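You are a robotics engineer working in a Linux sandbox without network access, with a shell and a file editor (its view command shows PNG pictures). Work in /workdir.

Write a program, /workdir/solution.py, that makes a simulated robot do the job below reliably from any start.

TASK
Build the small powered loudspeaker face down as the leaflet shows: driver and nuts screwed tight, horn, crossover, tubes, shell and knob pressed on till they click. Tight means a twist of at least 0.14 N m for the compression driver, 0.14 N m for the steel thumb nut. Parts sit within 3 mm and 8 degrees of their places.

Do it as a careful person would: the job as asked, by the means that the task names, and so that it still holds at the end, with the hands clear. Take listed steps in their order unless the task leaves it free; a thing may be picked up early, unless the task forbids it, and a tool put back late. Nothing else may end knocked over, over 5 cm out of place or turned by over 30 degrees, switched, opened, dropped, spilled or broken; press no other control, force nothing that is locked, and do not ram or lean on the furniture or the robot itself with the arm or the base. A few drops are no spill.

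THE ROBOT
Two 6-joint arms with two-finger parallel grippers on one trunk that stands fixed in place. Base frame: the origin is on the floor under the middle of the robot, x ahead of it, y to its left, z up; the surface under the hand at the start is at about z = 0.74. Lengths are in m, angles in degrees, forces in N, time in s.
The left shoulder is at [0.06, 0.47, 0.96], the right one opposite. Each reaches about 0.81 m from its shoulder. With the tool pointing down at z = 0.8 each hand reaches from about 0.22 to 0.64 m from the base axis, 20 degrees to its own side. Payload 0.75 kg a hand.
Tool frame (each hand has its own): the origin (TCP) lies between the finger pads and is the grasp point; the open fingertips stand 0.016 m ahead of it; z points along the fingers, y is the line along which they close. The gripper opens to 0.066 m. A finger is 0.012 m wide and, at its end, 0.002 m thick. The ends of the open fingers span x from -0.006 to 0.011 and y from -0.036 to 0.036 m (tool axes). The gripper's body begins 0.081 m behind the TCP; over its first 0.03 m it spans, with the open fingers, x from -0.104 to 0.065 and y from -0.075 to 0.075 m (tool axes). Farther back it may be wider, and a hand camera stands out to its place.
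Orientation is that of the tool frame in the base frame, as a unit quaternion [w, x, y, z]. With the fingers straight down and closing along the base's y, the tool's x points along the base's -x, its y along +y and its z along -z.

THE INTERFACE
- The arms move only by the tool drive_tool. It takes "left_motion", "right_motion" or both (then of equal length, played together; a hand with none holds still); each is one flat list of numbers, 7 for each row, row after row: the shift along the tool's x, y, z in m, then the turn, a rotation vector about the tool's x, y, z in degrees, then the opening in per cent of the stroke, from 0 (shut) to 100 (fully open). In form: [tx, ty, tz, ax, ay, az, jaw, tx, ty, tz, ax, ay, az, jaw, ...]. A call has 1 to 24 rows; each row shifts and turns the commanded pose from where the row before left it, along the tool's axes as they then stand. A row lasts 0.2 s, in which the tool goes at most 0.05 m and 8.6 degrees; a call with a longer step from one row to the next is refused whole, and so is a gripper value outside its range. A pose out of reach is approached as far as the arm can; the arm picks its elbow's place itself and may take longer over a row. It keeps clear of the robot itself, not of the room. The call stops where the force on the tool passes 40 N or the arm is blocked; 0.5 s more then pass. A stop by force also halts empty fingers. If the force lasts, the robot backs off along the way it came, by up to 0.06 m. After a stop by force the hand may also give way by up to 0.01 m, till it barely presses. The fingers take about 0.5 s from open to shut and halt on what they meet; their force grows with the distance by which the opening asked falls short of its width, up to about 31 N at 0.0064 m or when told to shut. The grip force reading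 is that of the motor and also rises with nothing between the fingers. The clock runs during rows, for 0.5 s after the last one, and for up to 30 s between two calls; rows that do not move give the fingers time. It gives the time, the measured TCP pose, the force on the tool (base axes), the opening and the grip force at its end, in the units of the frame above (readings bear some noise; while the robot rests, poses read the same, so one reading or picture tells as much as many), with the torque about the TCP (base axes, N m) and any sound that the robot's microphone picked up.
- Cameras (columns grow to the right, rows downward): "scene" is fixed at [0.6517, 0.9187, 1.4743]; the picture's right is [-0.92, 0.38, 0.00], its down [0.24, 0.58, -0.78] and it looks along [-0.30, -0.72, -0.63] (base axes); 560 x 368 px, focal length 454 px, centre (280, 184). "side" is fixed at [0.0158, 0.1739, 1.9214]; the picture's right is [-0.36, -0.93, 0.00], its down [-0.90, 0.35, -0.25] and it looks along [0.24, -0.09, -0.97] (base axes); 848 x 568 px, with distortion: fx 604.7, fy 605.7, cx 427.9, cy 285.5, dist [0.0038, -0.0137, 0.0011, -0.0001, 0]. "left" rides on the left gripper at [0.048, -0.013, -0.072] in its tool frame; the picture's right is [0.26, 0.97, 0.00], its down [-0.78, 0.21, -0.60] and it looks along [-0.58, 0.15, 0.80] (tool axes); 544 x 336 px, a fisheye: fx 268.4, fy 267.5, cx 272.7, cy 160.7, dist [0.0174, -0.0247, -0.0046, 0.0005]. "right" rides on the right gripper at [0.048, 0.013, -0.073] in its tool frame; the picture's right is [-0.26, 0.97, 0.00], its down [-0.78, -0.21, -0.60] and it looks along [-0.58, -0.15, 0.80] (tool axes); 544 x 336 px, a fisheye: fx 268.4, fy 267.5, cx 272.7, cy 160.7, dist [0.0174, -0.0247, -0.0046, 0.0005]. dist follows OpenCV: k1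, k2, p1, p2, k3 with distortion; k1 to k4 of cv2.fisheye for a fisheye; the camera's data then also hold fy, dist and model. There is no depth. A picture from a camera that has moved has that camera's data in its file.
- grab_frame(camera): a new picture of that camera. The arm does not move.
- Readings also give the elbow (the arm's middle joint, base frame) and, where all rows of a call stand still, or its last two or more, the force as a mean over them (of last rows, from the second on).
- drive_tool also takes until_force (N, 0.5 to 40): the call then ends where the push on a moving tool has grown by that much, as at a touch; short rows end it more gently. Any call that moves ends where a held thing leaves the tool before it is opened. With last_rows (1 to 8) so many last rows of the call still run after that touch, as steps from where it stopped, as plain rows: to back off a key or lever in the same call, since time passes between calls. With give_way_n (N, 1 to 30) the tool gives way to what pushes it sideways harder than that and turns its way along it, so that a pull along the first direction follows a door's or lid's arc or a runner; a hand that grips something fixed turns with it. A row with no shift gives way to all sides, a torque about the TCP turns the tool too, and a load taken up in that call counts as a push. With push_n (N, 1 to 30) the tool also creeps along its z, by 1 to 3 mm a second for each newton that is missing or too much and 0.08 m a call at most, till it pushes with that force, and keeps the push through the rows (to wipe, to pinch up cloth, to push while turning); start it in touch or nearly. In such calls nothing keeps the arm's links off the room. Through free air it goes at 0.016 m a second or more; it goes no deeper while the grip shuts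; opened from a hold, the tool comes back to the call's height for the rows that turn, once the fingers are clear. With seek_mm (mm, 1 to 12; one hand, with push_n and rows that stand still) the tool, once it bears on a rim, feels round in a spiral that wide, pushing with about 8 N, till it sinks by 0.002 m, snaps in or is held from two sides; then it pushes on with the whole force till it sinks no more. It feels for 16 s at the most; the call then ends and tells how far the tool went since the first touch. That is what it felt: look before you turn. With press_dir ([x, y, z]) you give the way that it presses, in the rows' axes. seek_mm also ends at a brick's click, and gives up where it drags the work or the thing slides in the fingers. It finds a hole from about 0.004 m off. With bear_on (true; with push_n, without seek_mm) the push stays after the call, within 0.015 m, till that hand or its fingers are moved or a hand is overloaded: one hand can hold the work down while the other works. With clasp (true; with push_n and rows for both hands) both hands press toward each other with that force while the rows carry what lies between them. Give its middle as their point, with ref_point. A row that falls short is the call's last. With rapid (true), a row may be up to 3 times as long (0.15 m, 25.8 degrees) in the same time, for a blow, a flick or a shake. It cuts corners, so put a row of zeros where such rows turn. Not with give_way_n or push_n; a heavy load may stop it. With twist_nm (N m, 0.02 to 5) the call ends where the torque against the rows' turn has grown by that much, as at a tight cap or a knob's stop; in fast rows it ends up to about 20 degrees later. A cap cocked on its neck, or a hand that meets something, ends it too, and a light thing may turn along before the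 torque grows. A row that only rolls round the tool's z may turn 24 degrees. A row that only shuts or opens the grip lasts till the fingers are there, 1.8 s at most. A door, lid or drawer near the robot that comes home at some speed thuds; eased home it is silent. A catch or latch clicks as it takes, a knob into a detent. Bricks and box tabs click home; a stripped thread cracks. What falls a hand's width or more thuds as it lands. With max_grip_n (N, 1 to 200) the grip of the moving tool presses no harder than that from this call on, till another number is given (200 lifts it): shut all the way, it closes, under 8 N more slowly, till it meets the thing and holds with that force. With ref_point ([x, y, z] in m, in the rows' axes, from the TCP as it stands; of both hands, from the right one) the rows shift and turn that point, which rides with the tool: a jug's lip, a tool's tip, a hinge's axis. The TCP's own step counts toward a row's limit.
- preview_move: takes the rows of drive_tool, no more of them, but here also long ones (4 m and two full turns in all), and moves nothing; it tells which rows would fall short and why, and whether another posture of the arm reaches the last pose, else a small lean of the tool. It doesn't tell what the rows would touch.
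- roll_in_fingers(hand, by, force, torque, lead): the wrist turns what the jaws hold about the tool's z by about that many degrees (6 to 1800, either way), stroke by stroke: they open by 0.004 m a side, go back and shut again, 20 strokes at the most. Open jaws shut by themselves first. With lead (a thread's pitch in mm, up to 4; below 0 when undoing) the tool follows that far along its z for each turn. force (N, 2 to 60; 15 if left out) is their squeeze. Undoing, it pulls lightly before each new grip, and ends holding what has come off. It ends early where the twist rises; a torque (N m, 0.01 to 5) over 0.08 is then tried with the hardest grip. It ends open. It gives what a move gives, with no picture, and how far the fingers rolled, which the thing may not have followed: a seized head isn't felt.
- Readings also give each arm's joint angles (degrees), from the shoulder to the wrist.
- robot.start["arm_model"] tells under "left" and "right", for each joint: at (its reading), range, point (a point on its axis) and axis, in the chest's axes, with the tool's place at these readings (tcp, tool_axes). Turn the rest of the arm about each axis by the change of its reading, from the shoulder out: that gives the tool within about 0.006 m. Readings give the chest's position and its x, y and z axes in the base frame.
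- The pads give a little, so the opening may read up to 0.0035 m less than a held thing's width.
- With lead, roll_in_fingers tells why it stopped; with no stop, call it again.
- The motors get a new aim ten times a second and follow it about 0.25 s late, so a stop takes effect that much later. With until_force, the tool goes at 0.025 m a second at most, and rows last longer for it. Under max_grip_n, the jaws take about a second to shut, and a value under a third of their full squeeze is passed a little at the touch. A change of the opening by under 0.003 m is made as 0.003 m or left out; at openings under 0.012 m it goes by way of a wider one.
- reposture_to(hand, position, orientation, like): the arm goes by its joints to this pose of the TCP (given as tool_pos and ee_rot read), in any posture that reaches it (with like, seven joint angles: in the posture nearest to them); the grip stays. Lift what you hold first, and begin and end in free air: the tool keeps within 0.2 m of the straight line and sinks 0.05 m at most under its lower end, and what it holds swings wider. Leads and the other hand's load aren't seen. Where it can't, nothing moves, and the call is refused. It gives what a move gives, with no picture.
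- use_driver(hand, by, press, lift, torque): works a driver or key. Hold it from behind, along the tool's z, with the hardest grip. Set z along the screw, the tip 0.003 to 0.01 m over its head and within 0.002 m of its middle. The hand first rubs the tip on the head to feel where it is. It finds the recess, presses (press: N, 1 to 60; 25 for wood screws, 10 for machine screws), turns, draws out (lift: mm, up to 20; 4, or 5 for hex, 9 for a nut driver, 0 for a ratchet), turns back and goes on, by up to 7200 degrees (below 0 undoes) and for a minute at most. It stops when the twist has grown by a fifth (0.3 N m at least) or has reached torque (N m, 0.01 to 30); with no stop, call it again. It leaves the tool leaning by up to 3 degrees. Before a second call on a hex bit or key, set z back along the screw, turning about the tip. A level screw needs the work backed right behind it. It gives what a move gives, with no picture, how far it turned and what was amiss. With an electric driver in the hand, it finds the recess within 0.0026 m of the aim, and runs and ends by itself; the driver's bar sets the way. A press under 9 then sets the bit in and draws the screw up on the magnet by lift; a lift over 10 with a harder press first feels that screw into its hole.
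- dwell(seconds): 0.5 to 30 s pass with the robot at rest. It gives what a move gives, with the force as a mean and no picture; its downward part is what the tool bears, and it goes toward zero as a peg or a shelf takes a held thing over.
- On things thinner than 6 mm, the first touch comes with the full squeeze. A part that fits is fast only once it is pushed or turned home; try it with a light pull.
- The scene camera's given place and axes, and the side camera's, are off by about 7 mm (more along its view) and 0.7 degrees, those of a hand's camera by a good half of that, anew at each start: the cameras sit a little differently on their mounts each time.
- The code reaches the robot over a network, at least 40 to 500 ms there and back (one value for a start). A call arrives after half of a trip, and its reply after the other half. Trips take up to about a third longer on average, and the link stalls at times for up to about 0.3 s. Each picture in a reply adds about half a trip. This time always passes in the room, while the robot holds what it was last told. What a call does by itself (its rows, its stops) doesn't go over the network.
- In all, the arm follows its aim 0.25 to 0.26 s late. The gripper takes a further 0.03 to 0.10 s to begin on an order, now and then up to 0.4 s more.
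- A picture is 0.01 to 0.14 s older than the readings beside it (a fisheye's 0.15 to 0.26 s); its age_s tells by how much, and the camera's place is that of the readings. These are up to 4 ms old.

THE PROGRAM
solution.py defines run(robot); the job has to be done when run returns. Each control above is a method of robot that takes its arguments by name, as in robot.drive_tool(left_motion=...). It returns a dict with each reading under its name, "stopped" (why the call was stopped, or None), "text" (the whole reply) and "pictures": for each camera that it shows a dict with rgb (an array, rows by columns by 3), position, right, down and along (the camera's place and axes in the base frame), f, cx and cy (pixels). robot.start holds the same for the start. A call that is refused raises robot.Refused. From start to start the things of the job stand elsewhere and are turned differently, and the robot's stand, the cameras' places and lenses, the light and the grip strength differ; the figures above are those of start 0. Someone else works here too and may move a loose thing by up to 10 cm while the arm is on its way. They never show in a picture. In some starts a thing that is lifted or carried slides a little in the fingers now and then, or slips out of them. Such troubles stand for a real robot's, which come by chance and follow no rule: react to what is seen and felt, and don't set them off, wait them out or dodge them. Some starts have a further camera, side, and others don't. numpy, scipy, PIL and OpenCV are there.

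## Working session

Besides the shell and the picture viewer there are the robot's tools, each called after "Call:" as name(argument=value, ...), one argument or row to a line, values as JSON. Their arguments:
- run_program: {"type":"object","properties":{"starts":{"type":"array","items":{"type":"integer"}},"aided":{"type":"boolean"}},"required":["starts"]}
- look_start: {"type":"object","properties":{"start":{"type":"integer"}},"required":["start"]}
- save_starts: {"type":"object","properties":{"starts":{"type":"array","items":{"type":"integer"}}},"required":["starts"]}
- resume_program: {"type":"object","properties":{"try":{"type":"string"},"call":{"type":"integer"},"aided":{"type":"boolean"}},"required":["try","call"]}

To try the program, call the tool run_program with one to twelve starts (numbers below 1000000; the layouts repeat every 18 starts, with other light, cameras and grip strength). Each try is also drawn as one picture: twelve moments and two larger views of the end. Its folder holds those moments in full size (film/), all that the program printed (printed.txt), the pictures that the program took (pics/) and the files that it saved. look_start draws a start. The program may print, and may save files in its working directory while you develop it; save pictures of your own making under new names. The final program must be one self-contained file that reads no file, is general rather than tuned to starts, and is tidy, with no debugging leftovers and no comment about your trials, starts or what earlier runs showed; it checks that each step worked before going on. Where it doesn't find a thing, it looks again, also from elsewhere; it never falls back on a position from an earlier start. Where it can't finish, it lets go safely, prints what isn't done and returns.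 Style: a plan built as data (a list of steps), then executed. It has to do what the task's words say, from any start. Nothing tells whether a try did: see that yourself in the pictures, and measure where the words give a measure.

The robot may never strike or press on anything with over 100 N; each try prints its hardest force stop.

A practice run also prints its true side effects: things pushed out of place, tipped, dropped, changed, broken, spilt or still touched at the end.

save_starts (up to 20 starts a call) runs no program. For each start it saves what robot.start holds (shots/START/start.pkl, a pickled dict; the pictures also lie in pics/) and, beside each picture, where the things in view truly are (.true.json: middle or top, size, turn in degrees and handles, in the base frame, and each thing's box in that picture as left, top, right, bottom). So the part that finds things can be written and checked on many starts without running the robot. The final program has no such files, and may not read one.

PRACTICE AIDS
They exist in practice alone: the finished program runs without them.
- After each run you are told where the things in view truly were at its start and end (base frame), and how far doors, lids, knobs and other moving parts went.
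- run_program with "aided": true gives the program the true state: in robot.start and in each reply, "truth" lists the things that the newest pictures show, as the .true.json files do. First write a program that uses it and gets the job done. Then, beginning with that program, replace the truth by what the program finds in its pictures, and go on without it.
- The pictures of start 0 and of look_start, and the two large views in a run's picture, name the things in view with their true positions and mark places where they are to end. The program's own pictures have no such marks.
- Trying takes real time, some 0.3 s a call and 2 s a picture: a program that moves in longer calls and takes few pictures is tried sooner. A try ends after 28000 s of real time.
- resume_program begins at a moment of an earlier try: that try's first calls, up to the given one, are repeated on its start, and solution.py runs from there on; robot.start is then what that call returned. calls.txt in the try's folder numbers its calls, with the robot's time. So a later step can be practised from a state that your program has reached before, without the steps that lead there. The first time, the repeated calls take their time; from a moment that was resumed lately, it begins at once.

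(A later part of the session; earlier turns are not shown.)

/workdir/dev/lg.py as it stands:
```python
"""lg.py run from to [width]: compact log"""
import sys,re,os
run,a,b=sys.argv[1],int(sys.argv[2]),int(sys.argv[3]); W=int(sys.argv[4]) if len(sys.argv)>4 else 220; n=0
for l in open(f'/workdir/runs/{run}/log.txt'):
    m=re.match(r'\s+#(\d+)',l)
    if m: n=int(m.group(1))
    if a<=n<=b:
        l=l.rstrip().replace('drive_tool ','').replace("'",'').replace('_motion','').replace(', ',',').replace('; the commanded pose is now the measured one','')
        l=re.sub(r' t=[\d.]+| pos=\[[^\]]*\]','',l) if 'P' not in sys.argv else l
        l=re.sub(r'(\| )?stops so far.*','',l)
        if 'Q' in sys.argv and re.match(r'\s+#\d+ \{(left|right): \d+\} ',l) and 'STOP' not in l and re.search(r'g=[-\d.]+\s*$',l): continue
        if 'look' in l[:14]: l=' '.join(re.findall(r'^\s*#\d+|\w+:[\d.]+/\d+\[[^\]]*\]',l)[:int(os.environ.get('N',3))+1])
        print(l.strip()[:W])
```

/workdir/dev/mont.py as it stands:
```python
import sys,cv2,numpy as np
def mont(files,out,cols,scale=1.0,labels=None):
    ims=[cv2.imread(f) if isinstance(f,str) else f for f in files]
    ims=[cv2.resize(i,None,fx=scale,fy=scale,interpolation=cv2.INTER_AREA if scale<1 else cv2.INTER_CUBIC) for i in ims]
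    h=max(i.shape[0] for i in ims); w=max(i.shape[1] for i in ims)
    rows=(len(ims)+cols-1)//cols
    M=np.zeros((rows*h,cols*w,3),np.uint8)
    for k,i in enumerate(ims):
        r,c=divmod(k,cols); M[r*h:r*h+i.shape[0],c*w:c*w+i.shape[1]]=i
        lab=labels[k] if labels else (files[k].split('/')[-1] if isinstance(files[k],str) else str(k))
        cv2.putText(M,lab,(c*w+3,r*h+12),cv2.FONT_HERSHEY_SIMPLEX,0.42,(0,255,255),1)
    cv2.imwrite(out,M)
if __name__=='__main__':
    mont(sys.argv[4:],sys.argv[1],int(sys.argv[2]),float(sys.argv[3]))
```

View /workdir/view/kn.png

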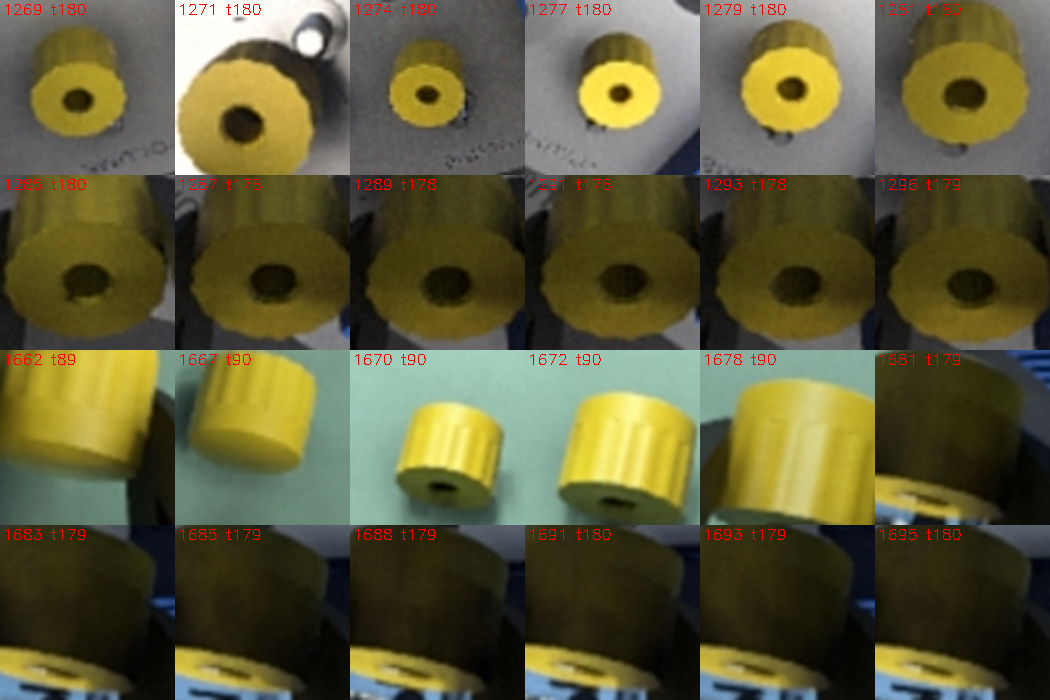

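```bash
cd /workdir && sed -n 60,245p src/d_vision.py
```

```text
    """First hits of camera rays on bodies, which are pairs of a shape and its pose in the camera frame."""
    depth, material, face = np.full(len(rays), np.inf), np.zeros(len(rays), int), np.zeros(len(rays), int)
    for shape, place in bodies:
        t, m, f = shape.cast(inverse(place)[:3, 3], rays @ place[:3, :3])
        nearer = t < depth
        depth[nearer], material[nearer], face[nearer] = t[nearer], m[nearer], f[nearer]
    return depth, material, face


class Edges:
    """The edges of one body that a picture should show, and the picture's edges found across them."""

    def __init__(self, picture, shape, place, others=(), spacing=3.0, backdrop="table"):
        self.picture, self.place = picture, place
        eye = inverse(place)[:3, 3]
        near = np.linalg.norm(np.clip(eye, shape.corners.min(0), shape.corners.max(0)) - eye)
        points, directions = shape.outline(eye, spacing * max(near, 0.07) / picture.focal[0])
        seen = apply(place, points)
        pixels = picture.project(seen)
        tangent = picture.project(seen + 1e-4 * directions @ place[:3, :3].T) - pixels
        distance = np.linalg.norm(seen, axis=1)
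        keep = picture.sees(pixels) & (np.linalg.norm(tangent, axis=1) > 0.3e-4 * picture.focal[0] / distance)
        points, seen, pixels, distance = points[keep], seen[keep], pixels[keep], distance[keep]
        normal = unit(tangent[keep]) @ np.array([[0.0, 1.0], [-1.0, 0.0]])
        rays = np.vstack([unit(seen), picture.rays(pixels - 0.7 * normal), picture.rays(pixels + 0.7 * normal)])
        depth, material, face = (a.reshape(3, -1) for a in cast_all([(shape, place), *others], rays))
        material = np.where(np.isfinite(depth), material, MATERIALS.index(backdrop))
        alike = material[1] == material[2]
        with np.errstate(invalid="ignore"):
            gap = np.abs(depth[1] - depth[2]) > 4 * MM
        keep = (depth[0] > distance - 0.6 * MM) & (~alike | (face[1] != face[2]))
        keep &= np.isfinite(depth[1:]).any(0) & (depth[1:].min(0) > distance - 6 * MM)
        self.points, self.seen, self.pixels, self.normal = points[keep], seen[keep], pixels[keep], normal[keep]
        self.material, self.distance = material[1:, keep], distance[keep]
        change = PALETTE[self.material[1]] - PALETTE[self.material[0]]
        self.signed = np.linalg.norm(np.nan_to_num(change), axis=1) > 50
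        self.change = unit(np.nan_to_num(change))
        self.weight = np.where(self.signed, 1.0, np.where(alike[keep], np.where(gap[keep], 0.3, 0.2), 0.7))
        slopes = [(picture.project(self.seen + 1e-5 * axis) - self.pixels) / 1e-5 for axis in np.eye(3)]
        by_shift = np.stack([(s * self.normal).sum(1) for s in slopes], 1) @ place[:3, :3]
        self.jacobian = np.c_[by_shift, np.cross(self.points, by_shift)]

    def __len__(self):
        return len(self.points)

    def rate(self, slope, level):
        """How much a colour slope across each edge looks like that edge, from 0 to 1."""
        size = np.linalg.norm(slope, axis=-1)
        along = np.maximum(np.einsum("n...c,nc->n...", slope, self.change), 0)
        signed = self.signed.reshape((-1,) + (1,) * (size.ndim - 1))
        strength = np.where(signed, along * along / np.maximum(size, 1e-6), size) / (2.5 + 0.03 * level)
        return strength ** 2 / (1 + strength ** 2), size

    def search(self, reach):
        """Finds the likeliest edges within reach pixels along each normal."""
        steps = np.arange(-reach - 2, reach + 3.0)
        line = self.pixels[:, None] + steps[None, :, None] * self.normal[:, None]
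        tangent = (self.normal @ np.array([[0.0, -1.0], [1.0, 0.0]]))[:, None]
        profile = sum(self.picture.sample(self.picture.smooth, line + k * tangent) for k in (-1, 0, 1)) / 3
        usable = self.picture.sees(line)
        score, size = self.rate((profile[:, 2:] - profile[:, :-2]) / 2, profile[:, 1:-1].mean(-1))
        before, here, after = size[:, :-2], size[:, 1:-1], size[:, 2:]
        peak = (here >= before) & (here > after) & usable[:, :-4] & usable[:, 4:]
        fine = steps[2:-2] + np.where(peak, 0.5 * (before - after) / np.minimum(before - 2 * here + after, -1e-6), 0)
        score = np.where(peak, score[:, 1:-1], 0)
        best = np.argsort(-score, axis=1)[:, :4]
        self.offsets, self.scores = np.take_along_axis(fine, best, 1), np.take_along_axis(score, best, 1)
        return self

    def match(self, moved, blur):
        """Offsets still to go and their weights, when the edges have moved so far along their normals."""
        miss = self.offsets - moved[:, None]
        share = self.scores * np.exp(-0.5 * (miss / blur) ** 2)
        total = share.sum(1)
        return (share * miss).sum(1) / np.maximum(total, 1e-9), self.weight * total / (total + 0.15)

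    def support(self, blur=1.0):
        """Share of the expected edges that the picture shows."""
        if not len(self):
            return 0.0
        found = (self.scores * np.exp(-0.5 * (self.offsets / blur) ** 2)).max(1)
        return float(found @ self.weight / self.weight.sum())


class Fit:
    """Fits values with a normal prior to pictures.

    scene_of(values) lists views; a view is (picture, bodies to fit, other bodies, backdrop).
    """

    def __init__(self, scene_of, cov, spacing=4.0):
        self.scene_of, self.root, self.spacing = scene_of, np.linalg.cholesky(cov), spacing
        self.x = np.zeros(len(cov))
        base = [inverse(p) for p in self.places(self.x)]
        self.trust = np.ones(len(base))
        self.chain = np.array([[small_step(b @ p) for b, p in zip(base, self.places(1e-3 * axis))]
                               for axis in np.eye(len(cov))]) / 1e-3

    def places(self, x):
        return [place for view in self.scene_of(self.root @ x) for _, place in view[1]]

    def expected(self, spacing):
        return [Edges(picture, *body, [*bodies[:i], *bodies[i + 1:], *others], spacing, backdrop)
                for picture, bodies, others, backdrop in self.scene_of(self.root @ self.x)
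                for i, body in enumerate(bodies)]

    def slopes(self, edges):
        return [e.jacobian @ self.chain[:, i].T for i, e in enumerate(edges)]

    def shift(self, edges, shifts):
        """Starts afresh from the likeliest values that move each body's edges by its shift in pixels."""
        information, pull = np.eye(len(self.x)), np.zeros(len(self.x))
        for e, slope, shift in zip(edges, self.slopes(edges), shifts):
            information += slope.T @ slope / max(len(e), 1)
            pull += slope.T @ (e.normal @ shift) / max(len(e), 1)
        self.x = np.linalg.solve(information, pull)

    def settle(self):
        """Refines the values, first by a coarse search if they are vague; false if too little is in view."""
        edges = self.expected(2 * self.spacing)
        slope = np.vstack(self.slopes(edges))
        if sum(e.weight.sum() for e in edges) < 3:
            return False
        doubt = np.sqrt(np.square(slope).sum(1).mean())
        if doubt > 3:
            results = []
            for shift, _ in best_shifts([e for e in edges if len(e)], int(min(3.5 * doubt, 45)), 2 + (doubt > 6), 2):
                self.shift(edges, [shift] * len(edges))
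                results.append((self.refine((int(min(doubt + 3, 12)), 5, 3)).support(), self.x, self.edges))
            _, self.x, self.edges = max(results, key=lambda result: result[0])
        else:
            self.refine((7, 3) if doubt > 1.2 else (4,))
        self.trust[:] = [np.clip(5 * e.support() - 0.75, 0, 1) for e in self.edges]
        self.refine((2,))
        return True

    def support(self):
        return sum(e.support() * e.weight.sum() for e in self.edges) / max(self.weight(), 1e-6)

    def weight(self):
        return sum(e.weight.sum() for e in self.edges)

    def refine(self, reaches):
        for reach in reaches:
            self.edges = [e.search(reach) for e in self.expected(self.spacing * (1.5 if reach > 5 else 1))]
            slopes, step = self.slopes(self.edges), np.zeros(len(self.x))
            for blur in np.geomspace(max(0.6 * reach, 0.8), max(0.2 * reach, 0.6), 8):
                information, pull = np.eye(len(step)), -(self.x + step)
                for e, slope, trust in zip(self.edges, slopes, self.trust):
                    miss, weight = e.match(slope @ step, blur)
                    weight = trust * weight / (1.5 * max(blur, 1.0)) ** 2 / (1 + e.weight.sum() / 120)
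                    information += slope.T @ (slope * weight[:, None])
                    pull += slope.T @ (weight * miss)
                step += np.linalg.solve(information, pull)
            self.x = self.x + step
        for e, slope in zip(self.edges, slopes):
            e.offsets = e.offsets - (slope @ step)[:, None]
        self.values, self.cov = self.root @ self.x, self.root @ np.linalg.inv(information) @ self.root.T
        return self


def small_step(a):
    return np.r_[a[:3, 3], (a[2, 1] - a[1, 2]) / 2, (a[0, 2] - a[2, 0]) / 2, (a[1, 0] - a[0, 1]) / 2]


def best_shifts(edges, reach, stride=2, count=3):
    """Shifts in pixels, best first, that lay the expected edges on those of the picture, with their scores."""
    picture = edges[0].picture
    blurred = cv2.GaussianBlur(picture.rgb.astype(np.float32), (0, 0), 0.6 * stride)
    gradient = [cv2.Sobel(blurred, cv2.CV_32F, *order, ksize=1) * 0.5 * picture.usable[..., None]
                for order in ((1, 0), (0, 1))]
    steps = np.arange(-(reach // stride), reach // stride + 1) * stride
    shifts = np.stack(np.meshgrid(steps, steps), -1)
    total = np.zeros(shifts.shape[:2])
    for e in edges:
        where = e.pixels[:, None, None] + shifts
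        slope = sum(picture.sample(g, where) * e.normal[:, k, None, None, None].astype(np.float32)
                    for k, g in enumerate(gradient))
        score, _ = e.rate(0.7 * slope, picture.sample(blurred.mean(-1), where))
        total += np.tensordot(e.weight, score, 1)
    total /= max(sum(e.weight.sum() for e in edges), 1e-6)
    peaks = np.argwhere(total >= cv2.dilate(total, np.ones((3, 3))))
    peaks = sorted(peaks, key=lambda p: -total[p[0], p[1]])[:count]
    return [(shifts[r, c].astype(float), float(total[r, c])) for r, c in peaks]
```

```bash
cd /workdir && for s in 59 61; do echo == $s; grep -n "INJECTED\|TROUBLE\|found\|struck\|CRASH" runs/023_start$s/log.txt | sed -n '14,200p' | cut -c1-190 | head -48; done
```

```text
== 59
91:found knob (482.5,-127.9,740.0) yaw -0.0 tilt 0.0
182:INJECTED DROP tube (441.1,-444.2,827.9) yaw -43.0 tilt 90.0
186:TROUBLE woofer the tube slipped out of the fingers
199:found tube (385.1,-498.0,753.3) yaw 131.1 tilt 90.0
249:TROUBLE woofer the knob is not where it was
260:struck off knob [np.float64(0.0003631906874000428), np.float64(0.0010928305566254982), np.float64(0.003499610482224586)]
264:found knob (508.9,-79.5,740.0) yaw 0.0 tilt 0.0
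281:INJECTED DROP knob (435.5,-190.9,798.0) yaw -12.7 tilt 2.3
285:TROUBLE woofer the knob slipped out of the fingers
300:found knob (437.0,-194.2,740.0) yaw -0.0 tilt 0.0
454:TROUBLE woofer the woofer does not go in
460:INJECTED DROP woofer (597.3,-458.1,785.0) yaw -74.3 tilt 0.1
464:TROUBLE woofer the woofer slipped out of the fingers
476:struck off driver [np.float64(0.4147865602500832)]
479:found woofer (594.8,-460.0,740.0) yaw 12.7 tilt 0.0
484:struck off woofer [np.float64(0.3462308615710342), np.float64(0.4113132621776734)]
513:found woofer (594.6,-459.0,740.0) yaw 12.9 tilt 0.0
518:found driver (506.5,-305.7,740.0) yaw 0.0 tilt 0.0
531:TROUBLE woofer the woofer is not where it was
542:struck off crossover [np.float64(0.05166068482839569), np.float64(0.17564141471084324), np.float64(0.37170536338596444)]
543:struck off woofer [np.float64(0.14545889767969858), np.float64(0.17605214327137741), np.float64(0.17902396588001615)]
546:found woofer (594.8,-460.6,740.0) yaw 12.2 tilt 0.0
551:struck off woofer [np.float64(0.349816052590849), np.float64(0.41593421383514495)]
580:found woofer (594.7,-460.2,740.0) yaw 12.3 tilt 0.0
587:struck off woofer [np.float64(0.33762746702138907), np.float64(0.4945028910278705)]
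616:found woofer (595.7,-461.2,740.0) yaw 11.7 tilt 0.0
619:found crossover (518.3,-412.2,740.0) yaw 82.0 tilt 0.0
628:struck off woofer [np.float64(0.2741437658572047), np.float64(0.32688670705823714), np.float64(0.3457567498440441), np.float64(0.38003867086193543)]
630:TROUBLE woofer a woofer is missing
641:struck off crossover [np.float64(0.1690454554627236), np.float64(0.19856189587667705), np.float64(0.43345247082717403)]
644:found woofer (591.1,-459.0,760.0) yaw 12.6 tilt 0.0
646:found crossover (517.9,-412.1,740.0) yaw 82.0 tilt 0.0
995:INJECTED DROP nut (373.4,121.0,784.7) yaw 51.9 tilt 0.4
999:TROUBLE second woofer nut the nut slipped out of the fingers
1015:found nut (373.5,121.5,740.0) yaw 0.0 tilt 0.0
1229:INJECTED DROP crossover (516.8,-406.5,813.2) yaw -95.5 tilt 0.2
1233:TROUBLE crossover the crossover slipped out of the fingers
1246:found crossover (516.6,-407.0,740.0) yaw 84.5 tilt 0.0
1263:INJECTED DROP crossover (504.7,-361.0,814.4) yaw -93.7 tilt 0.3
1267:TROUBLE crossover the crossover slipped out of the fingers
1279:struck off tube [np.float64(0.22968946378916255), np.float64(0.3924824737663862)]
1282:found crossover (504.7,-361.7,740.0) yaw 86.1 tilt 0.0
1284:found tube (383.8,-499.2,753.3) yaw 109.9 tilt 90.0
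1533:INJECTED DROP tube (535.9,-445.0,769.7) yaw 3.1 tilt 32.9
1537:TROUBLE first port tube the tube slipped out of the fingers
1550:found tube (466.5,-448.2,753.3) yaw 2.5 tilt 90.0
1670:INJECTED DROP shell (445.9,-22.7,850.2) yaw -86.1 tilt 0.4
1674:TROUBLE rear shell the shell slipped out of the fingers
== 61
93:found knob (336.7,-149.4,740.0) yaw -0.0 tilt 0.0
892:TROUBLE rear shell the knob is not where it was
934:INJECTED DROP shell (431.6,475.6,853.3) yaw -79.8 tilt 1.0
938:TROUBLE rear shell the shell slipped out of the fingers
947:struck off nut [np.float64(0.07449078132441687)]
950:found shell (374.6,460.2,740.0) yaw -75.2 tilt 0.0
953:found nut (518.5,409.1,750.5) yaw -23.7 tilt 90.0
960:struck off nut [np.float64(0.05499206196565363), np.float64(0.07481883710719348)]
988:found nut (344.8,258.4,740.0) yaw 0.0 tilt 0.0
1007:INJECTED DROP nut (455.0,250.2,830.5) yaw -27.2 tilt 0.1
1011:TROUBLE rear shell the nut slipped out of the fingers
1026:found nut (425.8,284.5,740.0) yaw -0.0 tilt 0.0
1031:struck off nut [np.float64(0.39812246733188217), np.float64(0.4043812394167311)]
1060:found nut (427.0,284.6,740.0) yaw -0.0 tilt 0.0
1066:struck off nut [np.float64(0.39525157984529136), np.float64(0.40524036098049865)]
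1096:found nut (427.3,284.1,740.0) yaw -0.0 tilt 0.0
1102:struck off nut [np.float64(0.33771595509799757), np.float64(0.43539007391392925)]
1117:INJECTED DROP shell (386.6,161.4,840.9) yaw -83.1 tilt 0.2
1121:TROUBLE rear shell the shell slipped out of the fingers
1130:struck off knob [np.float64(0.29320691079499633)]
1165:found knob (339.7,-209.4,740.0) yaw -0.0 tilt 0.0
1199:TROUBLE rear shell a shell is missing
1209:struck off baffle [np.float64(0.20361279669429255), np.float64(0.34901655665876374), np.float64(0.4326491235892021)]
1210:struck off knob [np.float64(0.09561330890153079)]
1243:found shell (411.6,155.9,740.0) yaw -90.6 tilt 0.0
1246:found baffle (407.6,11.2,740.0) yaw -92.0 tilt 0.0
1250:found knob (340.2,-209.2,740.0) yaw -0.0 tilt 0.0
1263:struck off shell [np.float64(0.0007705661690740967), np.float64(0.016732508440166362), np.float64(0.31531930542211656)]
1293:TROUBLE rear shell a shell is missing
1303:struck off baffle [np.float64(0.23640428129112365), np.float64(0.29219085637552844), np.float64(0.3257983120678921)]
1333:found shell (395.8,111.6,740.0) yaw -92.0 tilt 0.0
1337:struck off shell [np.float64(0.19460429480523705)]
1370:TROUBLE rear shell the baffle is not to be seen
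1413:found shell (398.7,113.0,740.0) yaw -93.9 tilt 0.0
1416:found baffle (402.9,-33.2,740.0) yaw -89.1 tilt 0.0
1424:struck off shell [np.float64(0.09298352786039157), np.float64(0.2937054981329204)]
1453:found shell (399.4,114.8,740.0) yaw -94.3 tilt 0.0
1460:struck off shell [np.float64(0.32515186160203996)]
1462:TROUBLE rear shell a shell is missing
1463:CRASH Traceback (most recent call last):
```

```bash
cd /workdir && sed -n 330,500p runs/023_start59/log.txt | grep -v "drive_tool {'right_motion': [0-9]*} pos.*g=[-0-9.]* *$" | python3 -c "
import sys,re
for l in sys.stdin:
    l=l.rstrip()
    if 'look' in l[:14]: l=' '.join(re.findall(r'^\s*#\d+|\w+:[\d.]+/\d+\[[^\]]*\]',l)[:4])
    print(l.strip()[:150])
" | head -90
```

```text
#219 baff:0.71/340[2,0,0,-0d] shel:0.81/86[2,2,0,-0d] nut:0.71/29[1,0,0]
#220 t=437.8 drive_tool {'left_motion': 5} pos=[0.5264, 0.1263, 0.8075] F=[-3.6, 2.0, 0.5] M=[0.01, 0.01, -0.06] w=0.0224 g=0.2
#221 baff:0.75/356[2,0,0,-0d] shel:0.67/31[2,2,0,-0d] nut:0.61/31[1,0,0]
#222 t=440.1 drive_tool {'left_motion': 6} pos=[0.5249, 0.1203, 0.7789] F=[-3.8, 2.8, 2.8] M=[0.06, 0.02, 0.01] w=0.0224 g=0.1
#223 t=441.1 drive_tool {'left_motion': 2} pos=[0.5262, 0.1192, 0.7785] F=[-3.6, 2.9, 1.6] M=[0.07, -0.05, 0.02] w=0.0224 g=0.1
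#224 t=442.2 drive_tool {'left_motion': 1, 'max_grip_n': 200} pos=[0.5261, 0.1188, 0.7786] F=[-5.8, 2.7, 2.4] M=[0.05, -0.01, 0.09] w=0.0048 g=33.2
#225 t=447.7 drive_tool {'left_motion': 24} pos=[0.4299, 0.008, 0.7791] F=[-0.2, 5.6, 4.7] M=[0.0, 0.12, 0.08] w=0.0048 g=33.2
#226 t=452.8 drive_tool {'left_motion': 22} pos=[0.3483, -0.084, 0.7793] F=[-1.5, 7.0, 2.5] M=[-0.09, 0.0, 0.13] w=0.0048 g=33.4
let_go: held vs anchor [ 0.   0.   0.4  0.1 -0.2  0.5]
#227 t=453.8 drive_tool {'left_motion': 1, 'max_grip_n': 200} pos=[0.3421, -0.0875, 0.7795] F=[-2.5, 4.5, 1.9] M=[-0.04, -0.01, -0.01] w=0.0179 g=0.8
#228 t=455.7 drive_tool {'left_motion': 6} pos=[0.3382, -0.0766, 0.8218] F=[2.9, -3.9, -0.7] M=[0.0, -0.04, -0.01] w=0.0179 g=0.0
#229 baff:0.58/324[1,-0,0,-1d]
CHECKPOINT 229 woofer
fit woofer
carry Leg(right woofer tilt 8 from (628.1,-539.6,740.1) yaw -180.0 tilt 0.0 to (430.4,-34.7,760.1) yaw 5.3 tilt 0.1 cost 0.4 last=True)
#230 t=461.1 drive_tool {'left_motion': 20} pos=[0.3284, 0.4383, 1.0349] F=[0.6, -0.6, -0.8] M=[-0.01, 0.01, 0.05] w=0.0179 g=0.0
#232 woof:0.84/323[1,-2,-0,0d] ampl:0.74/104[2,-1,1,-0d]
#234 woof:0.81/452[1,-2,-0,0d] ampl:0.81/56[2,-1,1,-0d]
#236 t=470.3 drive_tool {'right_motion': 1, 'max_grip_n': 200} pos=[0.6285, -0.5394, 0.7902] F=[-2.9, -0.6, 1.2] M=[0.03, 0.1, -0.06] w=0.0531 g=33.6
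#238 woof:0.82/373[1,-2,-0,0d tilt 0/0] ampl:0.81/59[2,-1,1,-0d]
seat right woofer (-68.0,0.0,20.0) yaw 90.0 tilt 0.0
#240 woof:0.83/372[1,-0,-1,0d tilt 0/0] baff:0.44/110[1,-0,0,-1d] shel:0.81/111[2,2,0,-0d]
#242 woof:0.82/374[1,-1,0,0d tilt 0/0] baff:0.56/139[1,-0,0,-1d] shel:0.82/97[2,2,0,-0d]
#244 woof:0.81/374[1,-0,-1,0d tilt 0/0] baff:0.61/149[1,-0,0,-1d] shel:0.81/88[2,2,0,-0d]
aligned? [ 0.7 -0.8 19.2 -0.  -0.  -0.1]
#246 woof:0.82/374[1,-0,-1,0d tilt 0/0] baff:0.54/132[1,-0,0,-1d] shel:0.79/104[2,2,0,-0d]
#248 woof:0.82/373[1,-0,0,-1d tilt 0/1] baff:0.62/148[1,-0,0,-1d] shel:0.81/85[2,2,0,-0d]
aligned? [-2.7 -1.3 18.2  0.   0.5  0.1]
#250 woof:0.80/372[1,-1,-1,-1d tilt 0/0] baff:0.52/139[1,-0,0,-1d] shel:0.80/103[2,2,0,-0d]
#252 woof:0.82/373[1,-0,-1,0d tilt 0/0] baff:0.62/193[1,-0,0,-1d] shel:0.82/84[2,2,0,-0d]
aligned? [ 0.4 -1.  17.5 -0.3 -0.1 -0.1]
#255 woof:0.81/369[1,-1,1,-0d tilt 1/1] baff:0.48/206[3,0,-0,-1d] shel:0.78/66[2,2,0,-0d]
entered? [-4.5 -2.1  7.7 -0.3  0.4  1.3]
#258 woof:0.78/373[1,-2,2,1d tilt 0/0] baff:0.56/149[4,-1,-0,-1d] shel:0.74/96[2,2,0,-0d]
#260 woof:0.82/374[1,-2,3,0d tilt 0/0] baff:0.58/138[4,-2,-0,-1d] shel:0.75/100[2,2,0,-0d]
#262 woof:0.82/373[1,-2,2,1d tilt 0/0] baff:0.64/148[5,-3,-0,-1d] shel:0.77/90[2,2,0,-0d]
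aligned? [-1.5  0.1 20.8 -0.2  0.2 -0.5]
#264 woof:0.80/373[1,-2,2,-0d tilt 0/0] baff:0.61/141[5,-3,-0,-1d] shel:0.75/100[2,2,0,-0d]
#266 woof:0.80/373[1,-2,3,-0d tilt 1/0] baff:0.70/150[5,-3,-0,-1d] shel:0.77/89[2,2,0,-0d]
aligned? [-0.2 -1.9 21.4 -0.4  0.1 -0.5]
#268 woof:0.82/374[1,-2,2,0d tilt 0/0] baff:0.65/138[5,-3,-0,-1d] shel:0.78/97[2,2,0,-0d]
#270 woof:0.81/373[1,-2,2,0d tilt 2/3] baff:0.73/146[5,-3,-1,-1d] shel:0.80/84[2,2,0,-0d]
aligned? [-2.6  0.5 19.2  2.   0.  -0.1]
#272 woof:0.81/372[2,-2,2,0d tilt 1/1] baff:0.69/138[5,-3,-1,-1d] shel:0.77/94[2,2,0,-0d]
#274 woof:0.81/373[2,-2,3,0d tilt 0/0] baff:0.75/148[5,-3,-1,-1d] shel:0.75/78[2,2,0,-0d]
aligned? [ 0.2  1.2 21.6 -0.  -0.2  0. ]
#277 woof:0.81/371[2,-2,2,0d tilt 2/2] baff:0.73/148[5,-3,-1,-1d] shel:0.77/88[2,2,0,-0d]
entered? [ 0.5  1.9 21.4 -1.3  1.1 -0.4]
#280 woof:0.82/371[1,-3,2,1d tilt 3/2] baff:0.73/152[5,-4,-1,-1d] shel:0.75/83[2,2,0,-0d]
#282 woof:0.82/371[1,-2,3,0d tilt 1/1] baff:0.74/147[5,-5,-1,-1d] shel:0.78/92[2,3,0,-0d]
#284 woof:0.81/372[1,-2,2,1d tilt 1/0] baff:0.76/146[5,-5,-1,-1d] shel:0.79/88[2,3,0,-0d]
aligned? [ 0.2  0.1 21.6 -0.2  0.2  0.2]
#287 woof:0.78/372[1,-2,2,-0d tilt 0/0] baff:0.74/142[5,-5,-1,-1d] shel:0.78/90[2,3,0,-0d]
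entered? [ 2.6  3.2 21.   0.2 -0.4 -0.4]
#290 woof:0.83/371[2,-2,2,1d tilt 1/0] baff:0.73/137[5,-5,-1,-1d] shel:0.79/94[2,3,0,-0d]
#292 woof:0.82/370[2,-3,2,0d tilt 1/1] baff:0.75/148[5,-6,-1,-1d] shel:0.77/93[2,3,0,-0d]
#294 woof:0.81/372[1,-2,2,0d tilt 0/0] baff:0.74/147[6,-6,-1,-1d] shel:0.81/87[2,3,0,-0d]
aligned? [-0.  -0.5 21.5 -0.1  0.  -0.1]
#297 woof:0.79/370[1,-1,2,0d tilt 0/0] baff:0.76/142[5,-6,-1,-1d] shel:0.76/96[2,3,0,-0d]
entered? [ 2.6  3.7 21.5  0.3 -0.3 -0.2]
#300 woof:0.84/370[1,-2,2,0d tilt 1/1] baff:0.75/134[5,-6,-1,-1d] shel:0.76/96[2,3,0,-0d]
#302 woof:0.83/370[1,-2,2,-0d tilt 1/0] baff:0.75/144[6,-7,-1,-1d] shel:0.75/102[2,3,0,-0d]
#304 woof:0.82/370[1,-2,2,0d tilt 0/0] baff:0.77/144[6,-7,-1,-1d] shel:0.81/89[2,3,0,-0d]
aligned? [-0.5  0.4 21.8 -0.   0.  -0.3]
#307 woof:0.82/373[2,-2,2,-0d tilt 1/1] baff:0.76/181[5,-8,-1,-1d] shel:0.81/95[2,3,0,-0d]
entered? [ 2.8  4.  21.5  0.6 -0.6 -0.3]
#310 woof:0.83/373[1,-2,2,0d tilt 1/0] baff:0.77/136[5,-8,-1,-1d] shel:0.79/100[2,3,0,-0d]
#312 woof:0.82/371[1,-1,2,0d tilt 1/1] baff:0.76/143[5,-9,-1,-1d] shel:0.76/97[2,3,0,-0d]
#314 woof:0.82/372[1,-1,2,0d tilt 0/0] baff:0.78/142[5,-9,-1,-1d] shel:0.80/92[2,3,0,-0d]
aligned? [-0.3  0.8 21.6  0.1 -0.  -0. ]
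#317 woof:0.81/373[1,-1,2,0d tilt 1/1] baff:0.77/182[5,-10,-1,-1d] shel:0.79/97[2,3,0,-0d]
entered? [ 2.8  4.2 21.4  0.6 -0.7 -0.3]
#320 woof:0.84/373[1,-2,2,0d tilt 1/0] baff:0.78/135[5,-10,-1,-1d] shel:0.81/97[2,3,0,-0d]
TROUBLE woofer the woofer does not go in
release
#322 woof:0.84/373[1,-2,2,0d tilt 1/0] baff:0.58/73[5,-10,-1,-1d] shel:0.79/131[2,3,0,-0d]
lay right (625.0,-540.0,740.0) yaw -90.0 tilt 0.0
INJECTED DROP woofer (597.3,-458.1,785.0) yaw -74.3 tilt 0.1
#324 t=576.3 drive_tool {'right_motion': 1, 'max_grip_n': 200} pos=[0.601, -0.458, 0.8382] F=[-1.7, 0.6, -1.4] M=[-0.01, -0.07, 0.0] w=0.0656 g=0.1
#326 t=578.6 drive_tool {'right_motion': 1, 'max_grip_n': 200} pos=[0.602, -0.4576, 0.8383] F=[0.0, -0.5, -0.1] M=[0.04, 0.01, 0.01] w=0.0 g=23.4
TROUBLE woofer the woofer slipped out of the fingers
release
#327 t=579.7 drive_tool {'right_motion': 1, 'max_grip_n': 200} pos=[0.6019, -0.4576, 0.8383] F=[0.4, -0.3, -0.9] M=[0.01, 0.0, 0.0] w=0.0131 g=0.1
take_stock _
#331 baff:0.42/35[6,-9,-1,-1d] ampl:0.73/156[2,-1,1,-0d] cros:0.26/93[5,-3,0,1d]
#333 baff:0.79/78[5,-4,-1,-1d] ampl:0.67/202[2,-1,1,-0d] cros:0.20/173[5,-4,0,1d]
#335 ampl:0.81/146[2,-1,1,-0d] cros:0.53/186[1,-1,0,0d] tube:0.59/50[7,-5,0]
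struck off driver [np.float64(0.4147865602500832)]
candidate woofer 0.86 0.43 (594.8,-460.0,740.0) yaw 12.7 tilt 0.0
candidate woofer 0.84 0.42 (590.6,-458.8,760.0) yaw 12.0 tilt 0.0
```

```bash
cd /workdir && python3 dev/mont.py view/m.png 2 1.0 runs/023_start59/fit/0240_right.jpg runs/023_start59/fit/0255_right.jpg runs/023_start59/fit/0317_right.jpg runs/023_start59/fit/0333_right.jpg; N=1 python3 dev/lg.py 023_start59 252 258 170 P; N=2 python3 dev/lg.py 023_start59 335 345 170 Q
```

```text
#252 woof:0.82/373[1,-0,-1,0d tilt 0/0]
aligned? [ 0.4 -1.  17.5 -0.3 -0.1 -0.1]
#253 t=491.9 {right: 6} pos=[0.4288,-0.0328,0.8224] F=[-0.4,-0.4,-2.7] M=[-0.13,0.02,0.05] w=0.0531 g=32.9
#254 t=493.6 {right: 5} pos=[0.4271,-0.0348,0.8172] F=[-1.1,-2.4,-4.6] M=[0.12,-0.14,0.09] w=0.0531 g=33.1
#255 woof:0.81/369[1,-1,1,-0d tilt 1/1]
#256 t=496.0 {right: 5} pos=[0.4271,-0.0348,0.8171] F=[-0.7,-2.2,-5.3] M=[0.14,-0.07,0.05] w=0.0531 g=32.9
entered? [-4.5 -2.1  7.7 -0.3  0.4  1.3]
#257 t=497.8 {right: 6} pos=[0.4293,-0.0321,0.8351] F=[1.3,0.2,-6.4] M=[0.04,-0.03,0.04] w=0.0531 g=32.9
#258 woof:0.78/373[1,-2,2,1d tilt 0/0]
#335 ampl:0.81/146[2,-1,1,-0d] cros:0.53/186[1,-1,0,0d]
struck off driver [np.float64(0.4147865602500832)]
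candidate woofer 0.86 0.43 (594.8,-460.0,740.0) yaw 12.7 tilt 0.0
candidate woofer 0.84 0.42 (590.6,-458.8,760.0) yaw 12.0 tilt 0.0
found woofer (594.8,-460.0,740.0) yaw 12.7 tilt 0.0
#337 woof:0.35/299[-0,2,-10,-0d tilt 0/9] ampl:0.72/158[2,-1,1,-0d]
#339 woof:0.41/354[1,2,-10,-0d tilt 0/9] baff:0.75/44[5,-3,-1,-1d]
struck off woofer [np.float64(0.3462308615710342),np.float64(0.4113132621776734)]
#342 baff:0.75/608[5,-2,-1,-1d] shel:0.90/195[2,3,0,-0d]
#344 baff:0.75/412[5,-2,-1,-1d] shel:0.83/63[2,3,0,-0d]
```

View /workdir/view/m.png

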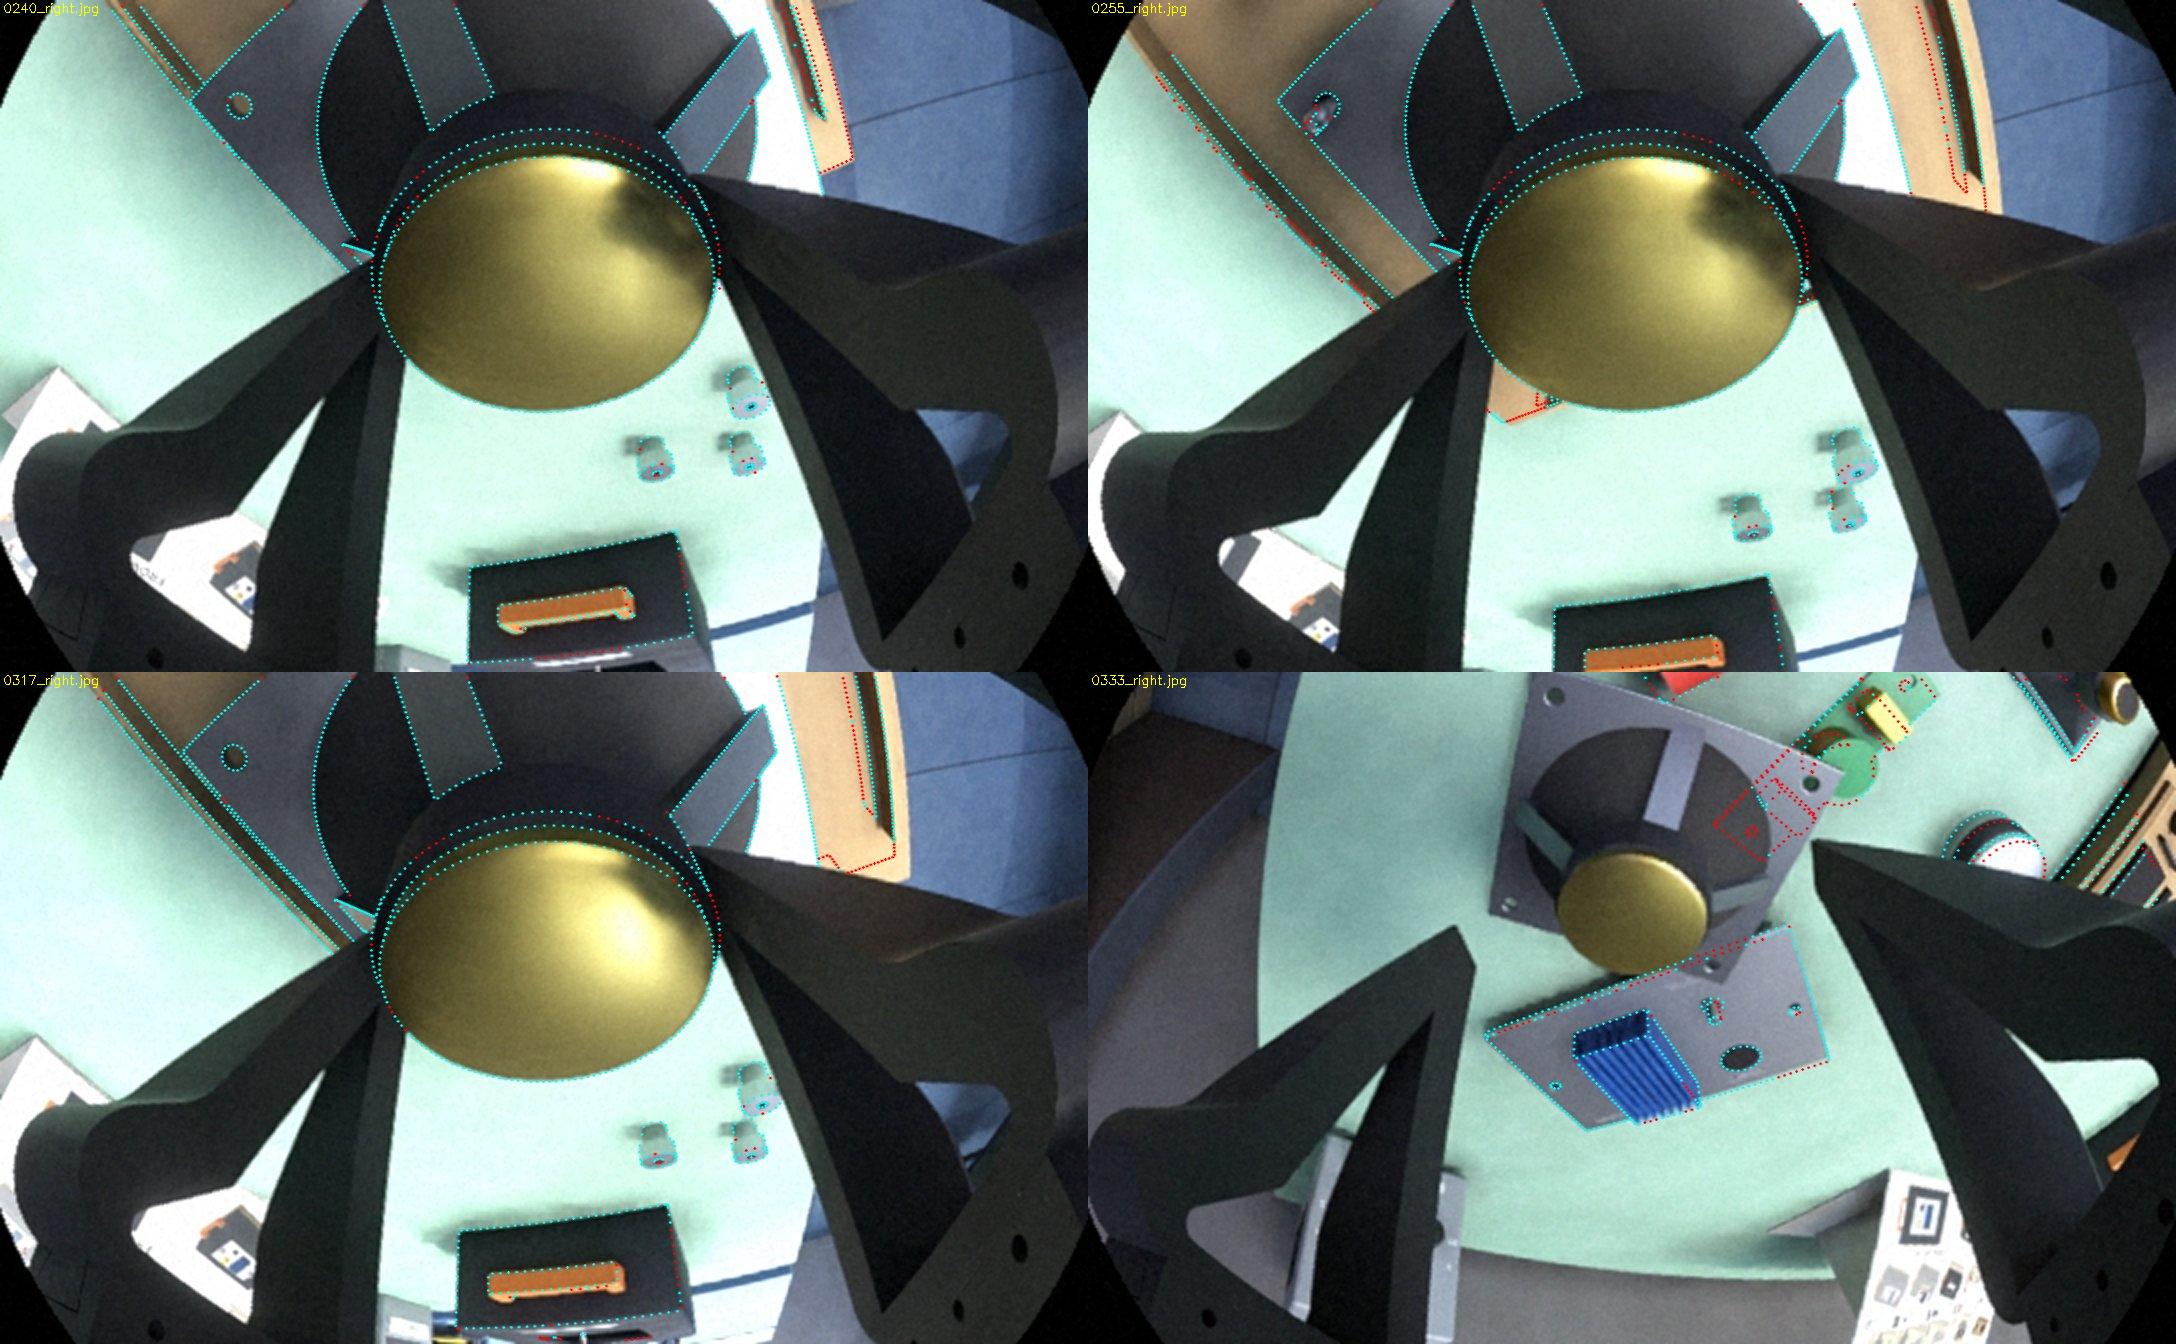

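```bash
cd /workdir && grep -o "#[0-9]* look [a-z]*\|baff:[^ ]*\|^seat.*\|entered.*" runs/023_start59/log.txt | awk '/look/{l=$1" "$3;next} /baff/{print l,$0;next} {print}' | awk '{n=substr($1,2)+0} (n>=335 && n<=560) || /seat|entered/' | head -70 | paste - - | cut -c1-170
```

```text
seat right woofer (-68.0,0.0,20.0) yaw 90.0 tilt 0.0	entered? [-4.5 -2.1  7.7 -0.3  0.4  1.3]
entered? [ 0.5  1.9 21.4 -1.3  1.1 -0.4]	entered? [ 2.6  3.2 21.   0.2 -0.4 -0.4]
entered? [ 2.6  3.7 21.5  0.3 -0.3 -0.2]	entered? [ 2.8  4.  21.5  0.6 -0.6 -0.3]
entered? [ 2.8  4.2 21.4  0.6 -0.7 -0.3]	#339 right baff:0.75/44[5,-3,-1,-1d]
#342 left baff:0.75/608[5,-2,-1,-1d]	#344 left baff:0.75/412[5,-2,-1,-1d]
#346 left baff:0.70/162[4,-2,-1,-1d]	#352 left baff:0.56/167[5,-2,-1,-1d]
#355 right baff:0.79/372[4,-1,-1,-1d]	#357 right baff:0.77/558[3,-1,-1,-1d]
#359 right baff:0.72/586[3,-1,-1,-1d]	#361 right baff:0.66/216[3,-1,-1,-1d]
#363 right baff:0.64/36[3,-1,-1,-1d]	#365 right baff:0.52/160[3,-1,-1,-1d]
#369 right baff:0.85/13[3,-1,-1,-1d]	#371 right baff:0.63/467[3,-0,-1,-1d]
#373 right baff:0.79/466[2,-0,-1,-1d]	#375 right baff:0.71/419[2,-0,-1,-1d]
#379 right baff:0.71/95[3,-0,-1,-1d]	#387 right baff:0.81/39[3,-0,-1,-1d]
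#390 left baff:0.78/607[2,-0,-1,-1d]	#392 left baff:0.78/409[2,-0,-1,-1d]
#394 left baff:0.64/156[2,-0,-1,-1d]	#400 left baff:0.56/163[2,-0,-1,-1d]
#403 right baff:0.81/373[2,-0,-1,-1d]	#405 right baff:0.75/554[2,-0,-1,-1d]
#407 right baff:0.73/577[2,-0,-1,-1d]	#409 right baff:0.66/213[2,-0,-1,-1d]
#411 right baff:0.79/36[2,-0,-1,-1d]	#413 right baff:0.52/156[2,-0,-1,-1d]
#417 right baff:0.81/14[2,-0,-1,-1d]	#420 left baff:0.63/472[2,-0,-1,-1d]
#422 left baff:0.70/435[2,-0,-1,-1d]	#424 left baff:0.72/107[2,-0,-1,-1d]
#433 right baff:0.62/264[2,-0,-1,-1d]	#435 right baff:0.66/862[2,-0,-1,-1d]
#437 right baff:0.59/536[2,-0,-1,-1d]	#439 right baff:0.80/66[2,-0,-1,-1d]
#449 right baff:0.70/56[2,-0,-1,-1d]	#451 right baff:0.82/196[2,-0,-1,-1d]
#455 right baff:0.58/18[2,-0,-1,-1d]	#457 right baff:0.83/67[2,-0,-1,-1d]
#463 right baff:0.81/60[2,-0,-1,-1d]	#465 right baff:0.80/244[2,-0,-1,-1d]
#467 right baff:0.78/143[2,-0,-1,-1d]	#469 right baff:0.70/716[2,-0,-1,-1d]
#471 right baff:0.69/651[2,-0,-1,-1d]	#475 right baff:0.70/642[2,-0,-1,-1d]
seat right woofer (-68.0,-0.0,20.0) yaw -90.0 tilt 0.0	#477 right baff:0.84/294[2,-0,-1,-1d]
#479 right baff:0.64/437[2,-0,-1,-1d]	#481 right baff:0.61/388[2,0,-1,-1d]
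#484 right baff:0.66/337[2,-0,-1,-1d]	entered? [1.9 1.2 9.5 0.7 0.  0.7]
#491 right baff:0.64/472[1,0,-1,0d]	#495 left baff:0.81/84[1,0,-1,0d]
#497 left baff:0.81/72[1,-0,-1,0d]	#503 left baff:0.78/68[1,-0,-1,-0d]
seat left first woofer nut (-118.0,-50.0,24.0) yaw 15.0 tilt 0.0	#505 left baff:0.70/762[2,-0,-1,0d]
#507 left baff:0.65/846[2,-0,-1,0d]	#509 left baff:0.64/1048[2,-0,-1,0d]
#512 left baff:0.66/1005[2,-0,-1,0d]	entered? [ 3.9  0.7 15.3  0.5  3.9 -0.2]
#515 left baff:0.65/1053[2,-0,-1,0d]	#517 left baff:0.75/1085[2,-0,-1,0d]
```

```bash
cd /workdir && for r in runs/02[123]_*; do echo -n "$(basename $r): "; awk '/^seat/{k=$3; if($3=="first"||$3=="second")k=$5; if(name!="")printf "%s%d ",name,c; name=substr(k,1,3); c=0} /entered/{c++} END{print name c}' $r/log.txt | sed 's/[a-z]*1 //g'; done
```

```text
021_start19: vol1
021_start20: vol1
021_start21: tub1
021_start22: woo3 vol1
021_start24: cro2 rea0 vol1
021_start25: nut1
022_start21: nut2 cro2 vol1
022_start25: tub2 vol1
022_start26: vol1
022_start28: cro2 vol1
022_start29: vol1
022_start30: nut0 nut1
022_start31: nut1
022_start32: vol1
022_start33: nut2 vol1
022_start34: cro2 nut0 vol1
023_start54: woo0 nut0 tub0 nut1
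023_start55: cro2 tub0 vol0 vol6 vol6 vol6 vol6 vol6
023_start56: tub0
023_start57: tub3 tub0
023_start58: vol1
023_start59: woo6 nut2 cro0 cro0 tub0 rea0
023_start60: com0 tub0 amp6 amp6 vol1
023_start61: rea0 rea0
023_start62: com2 tub0 nut0 vol6 vol6 vol6 vol1
023_start67: com0 vol1
```

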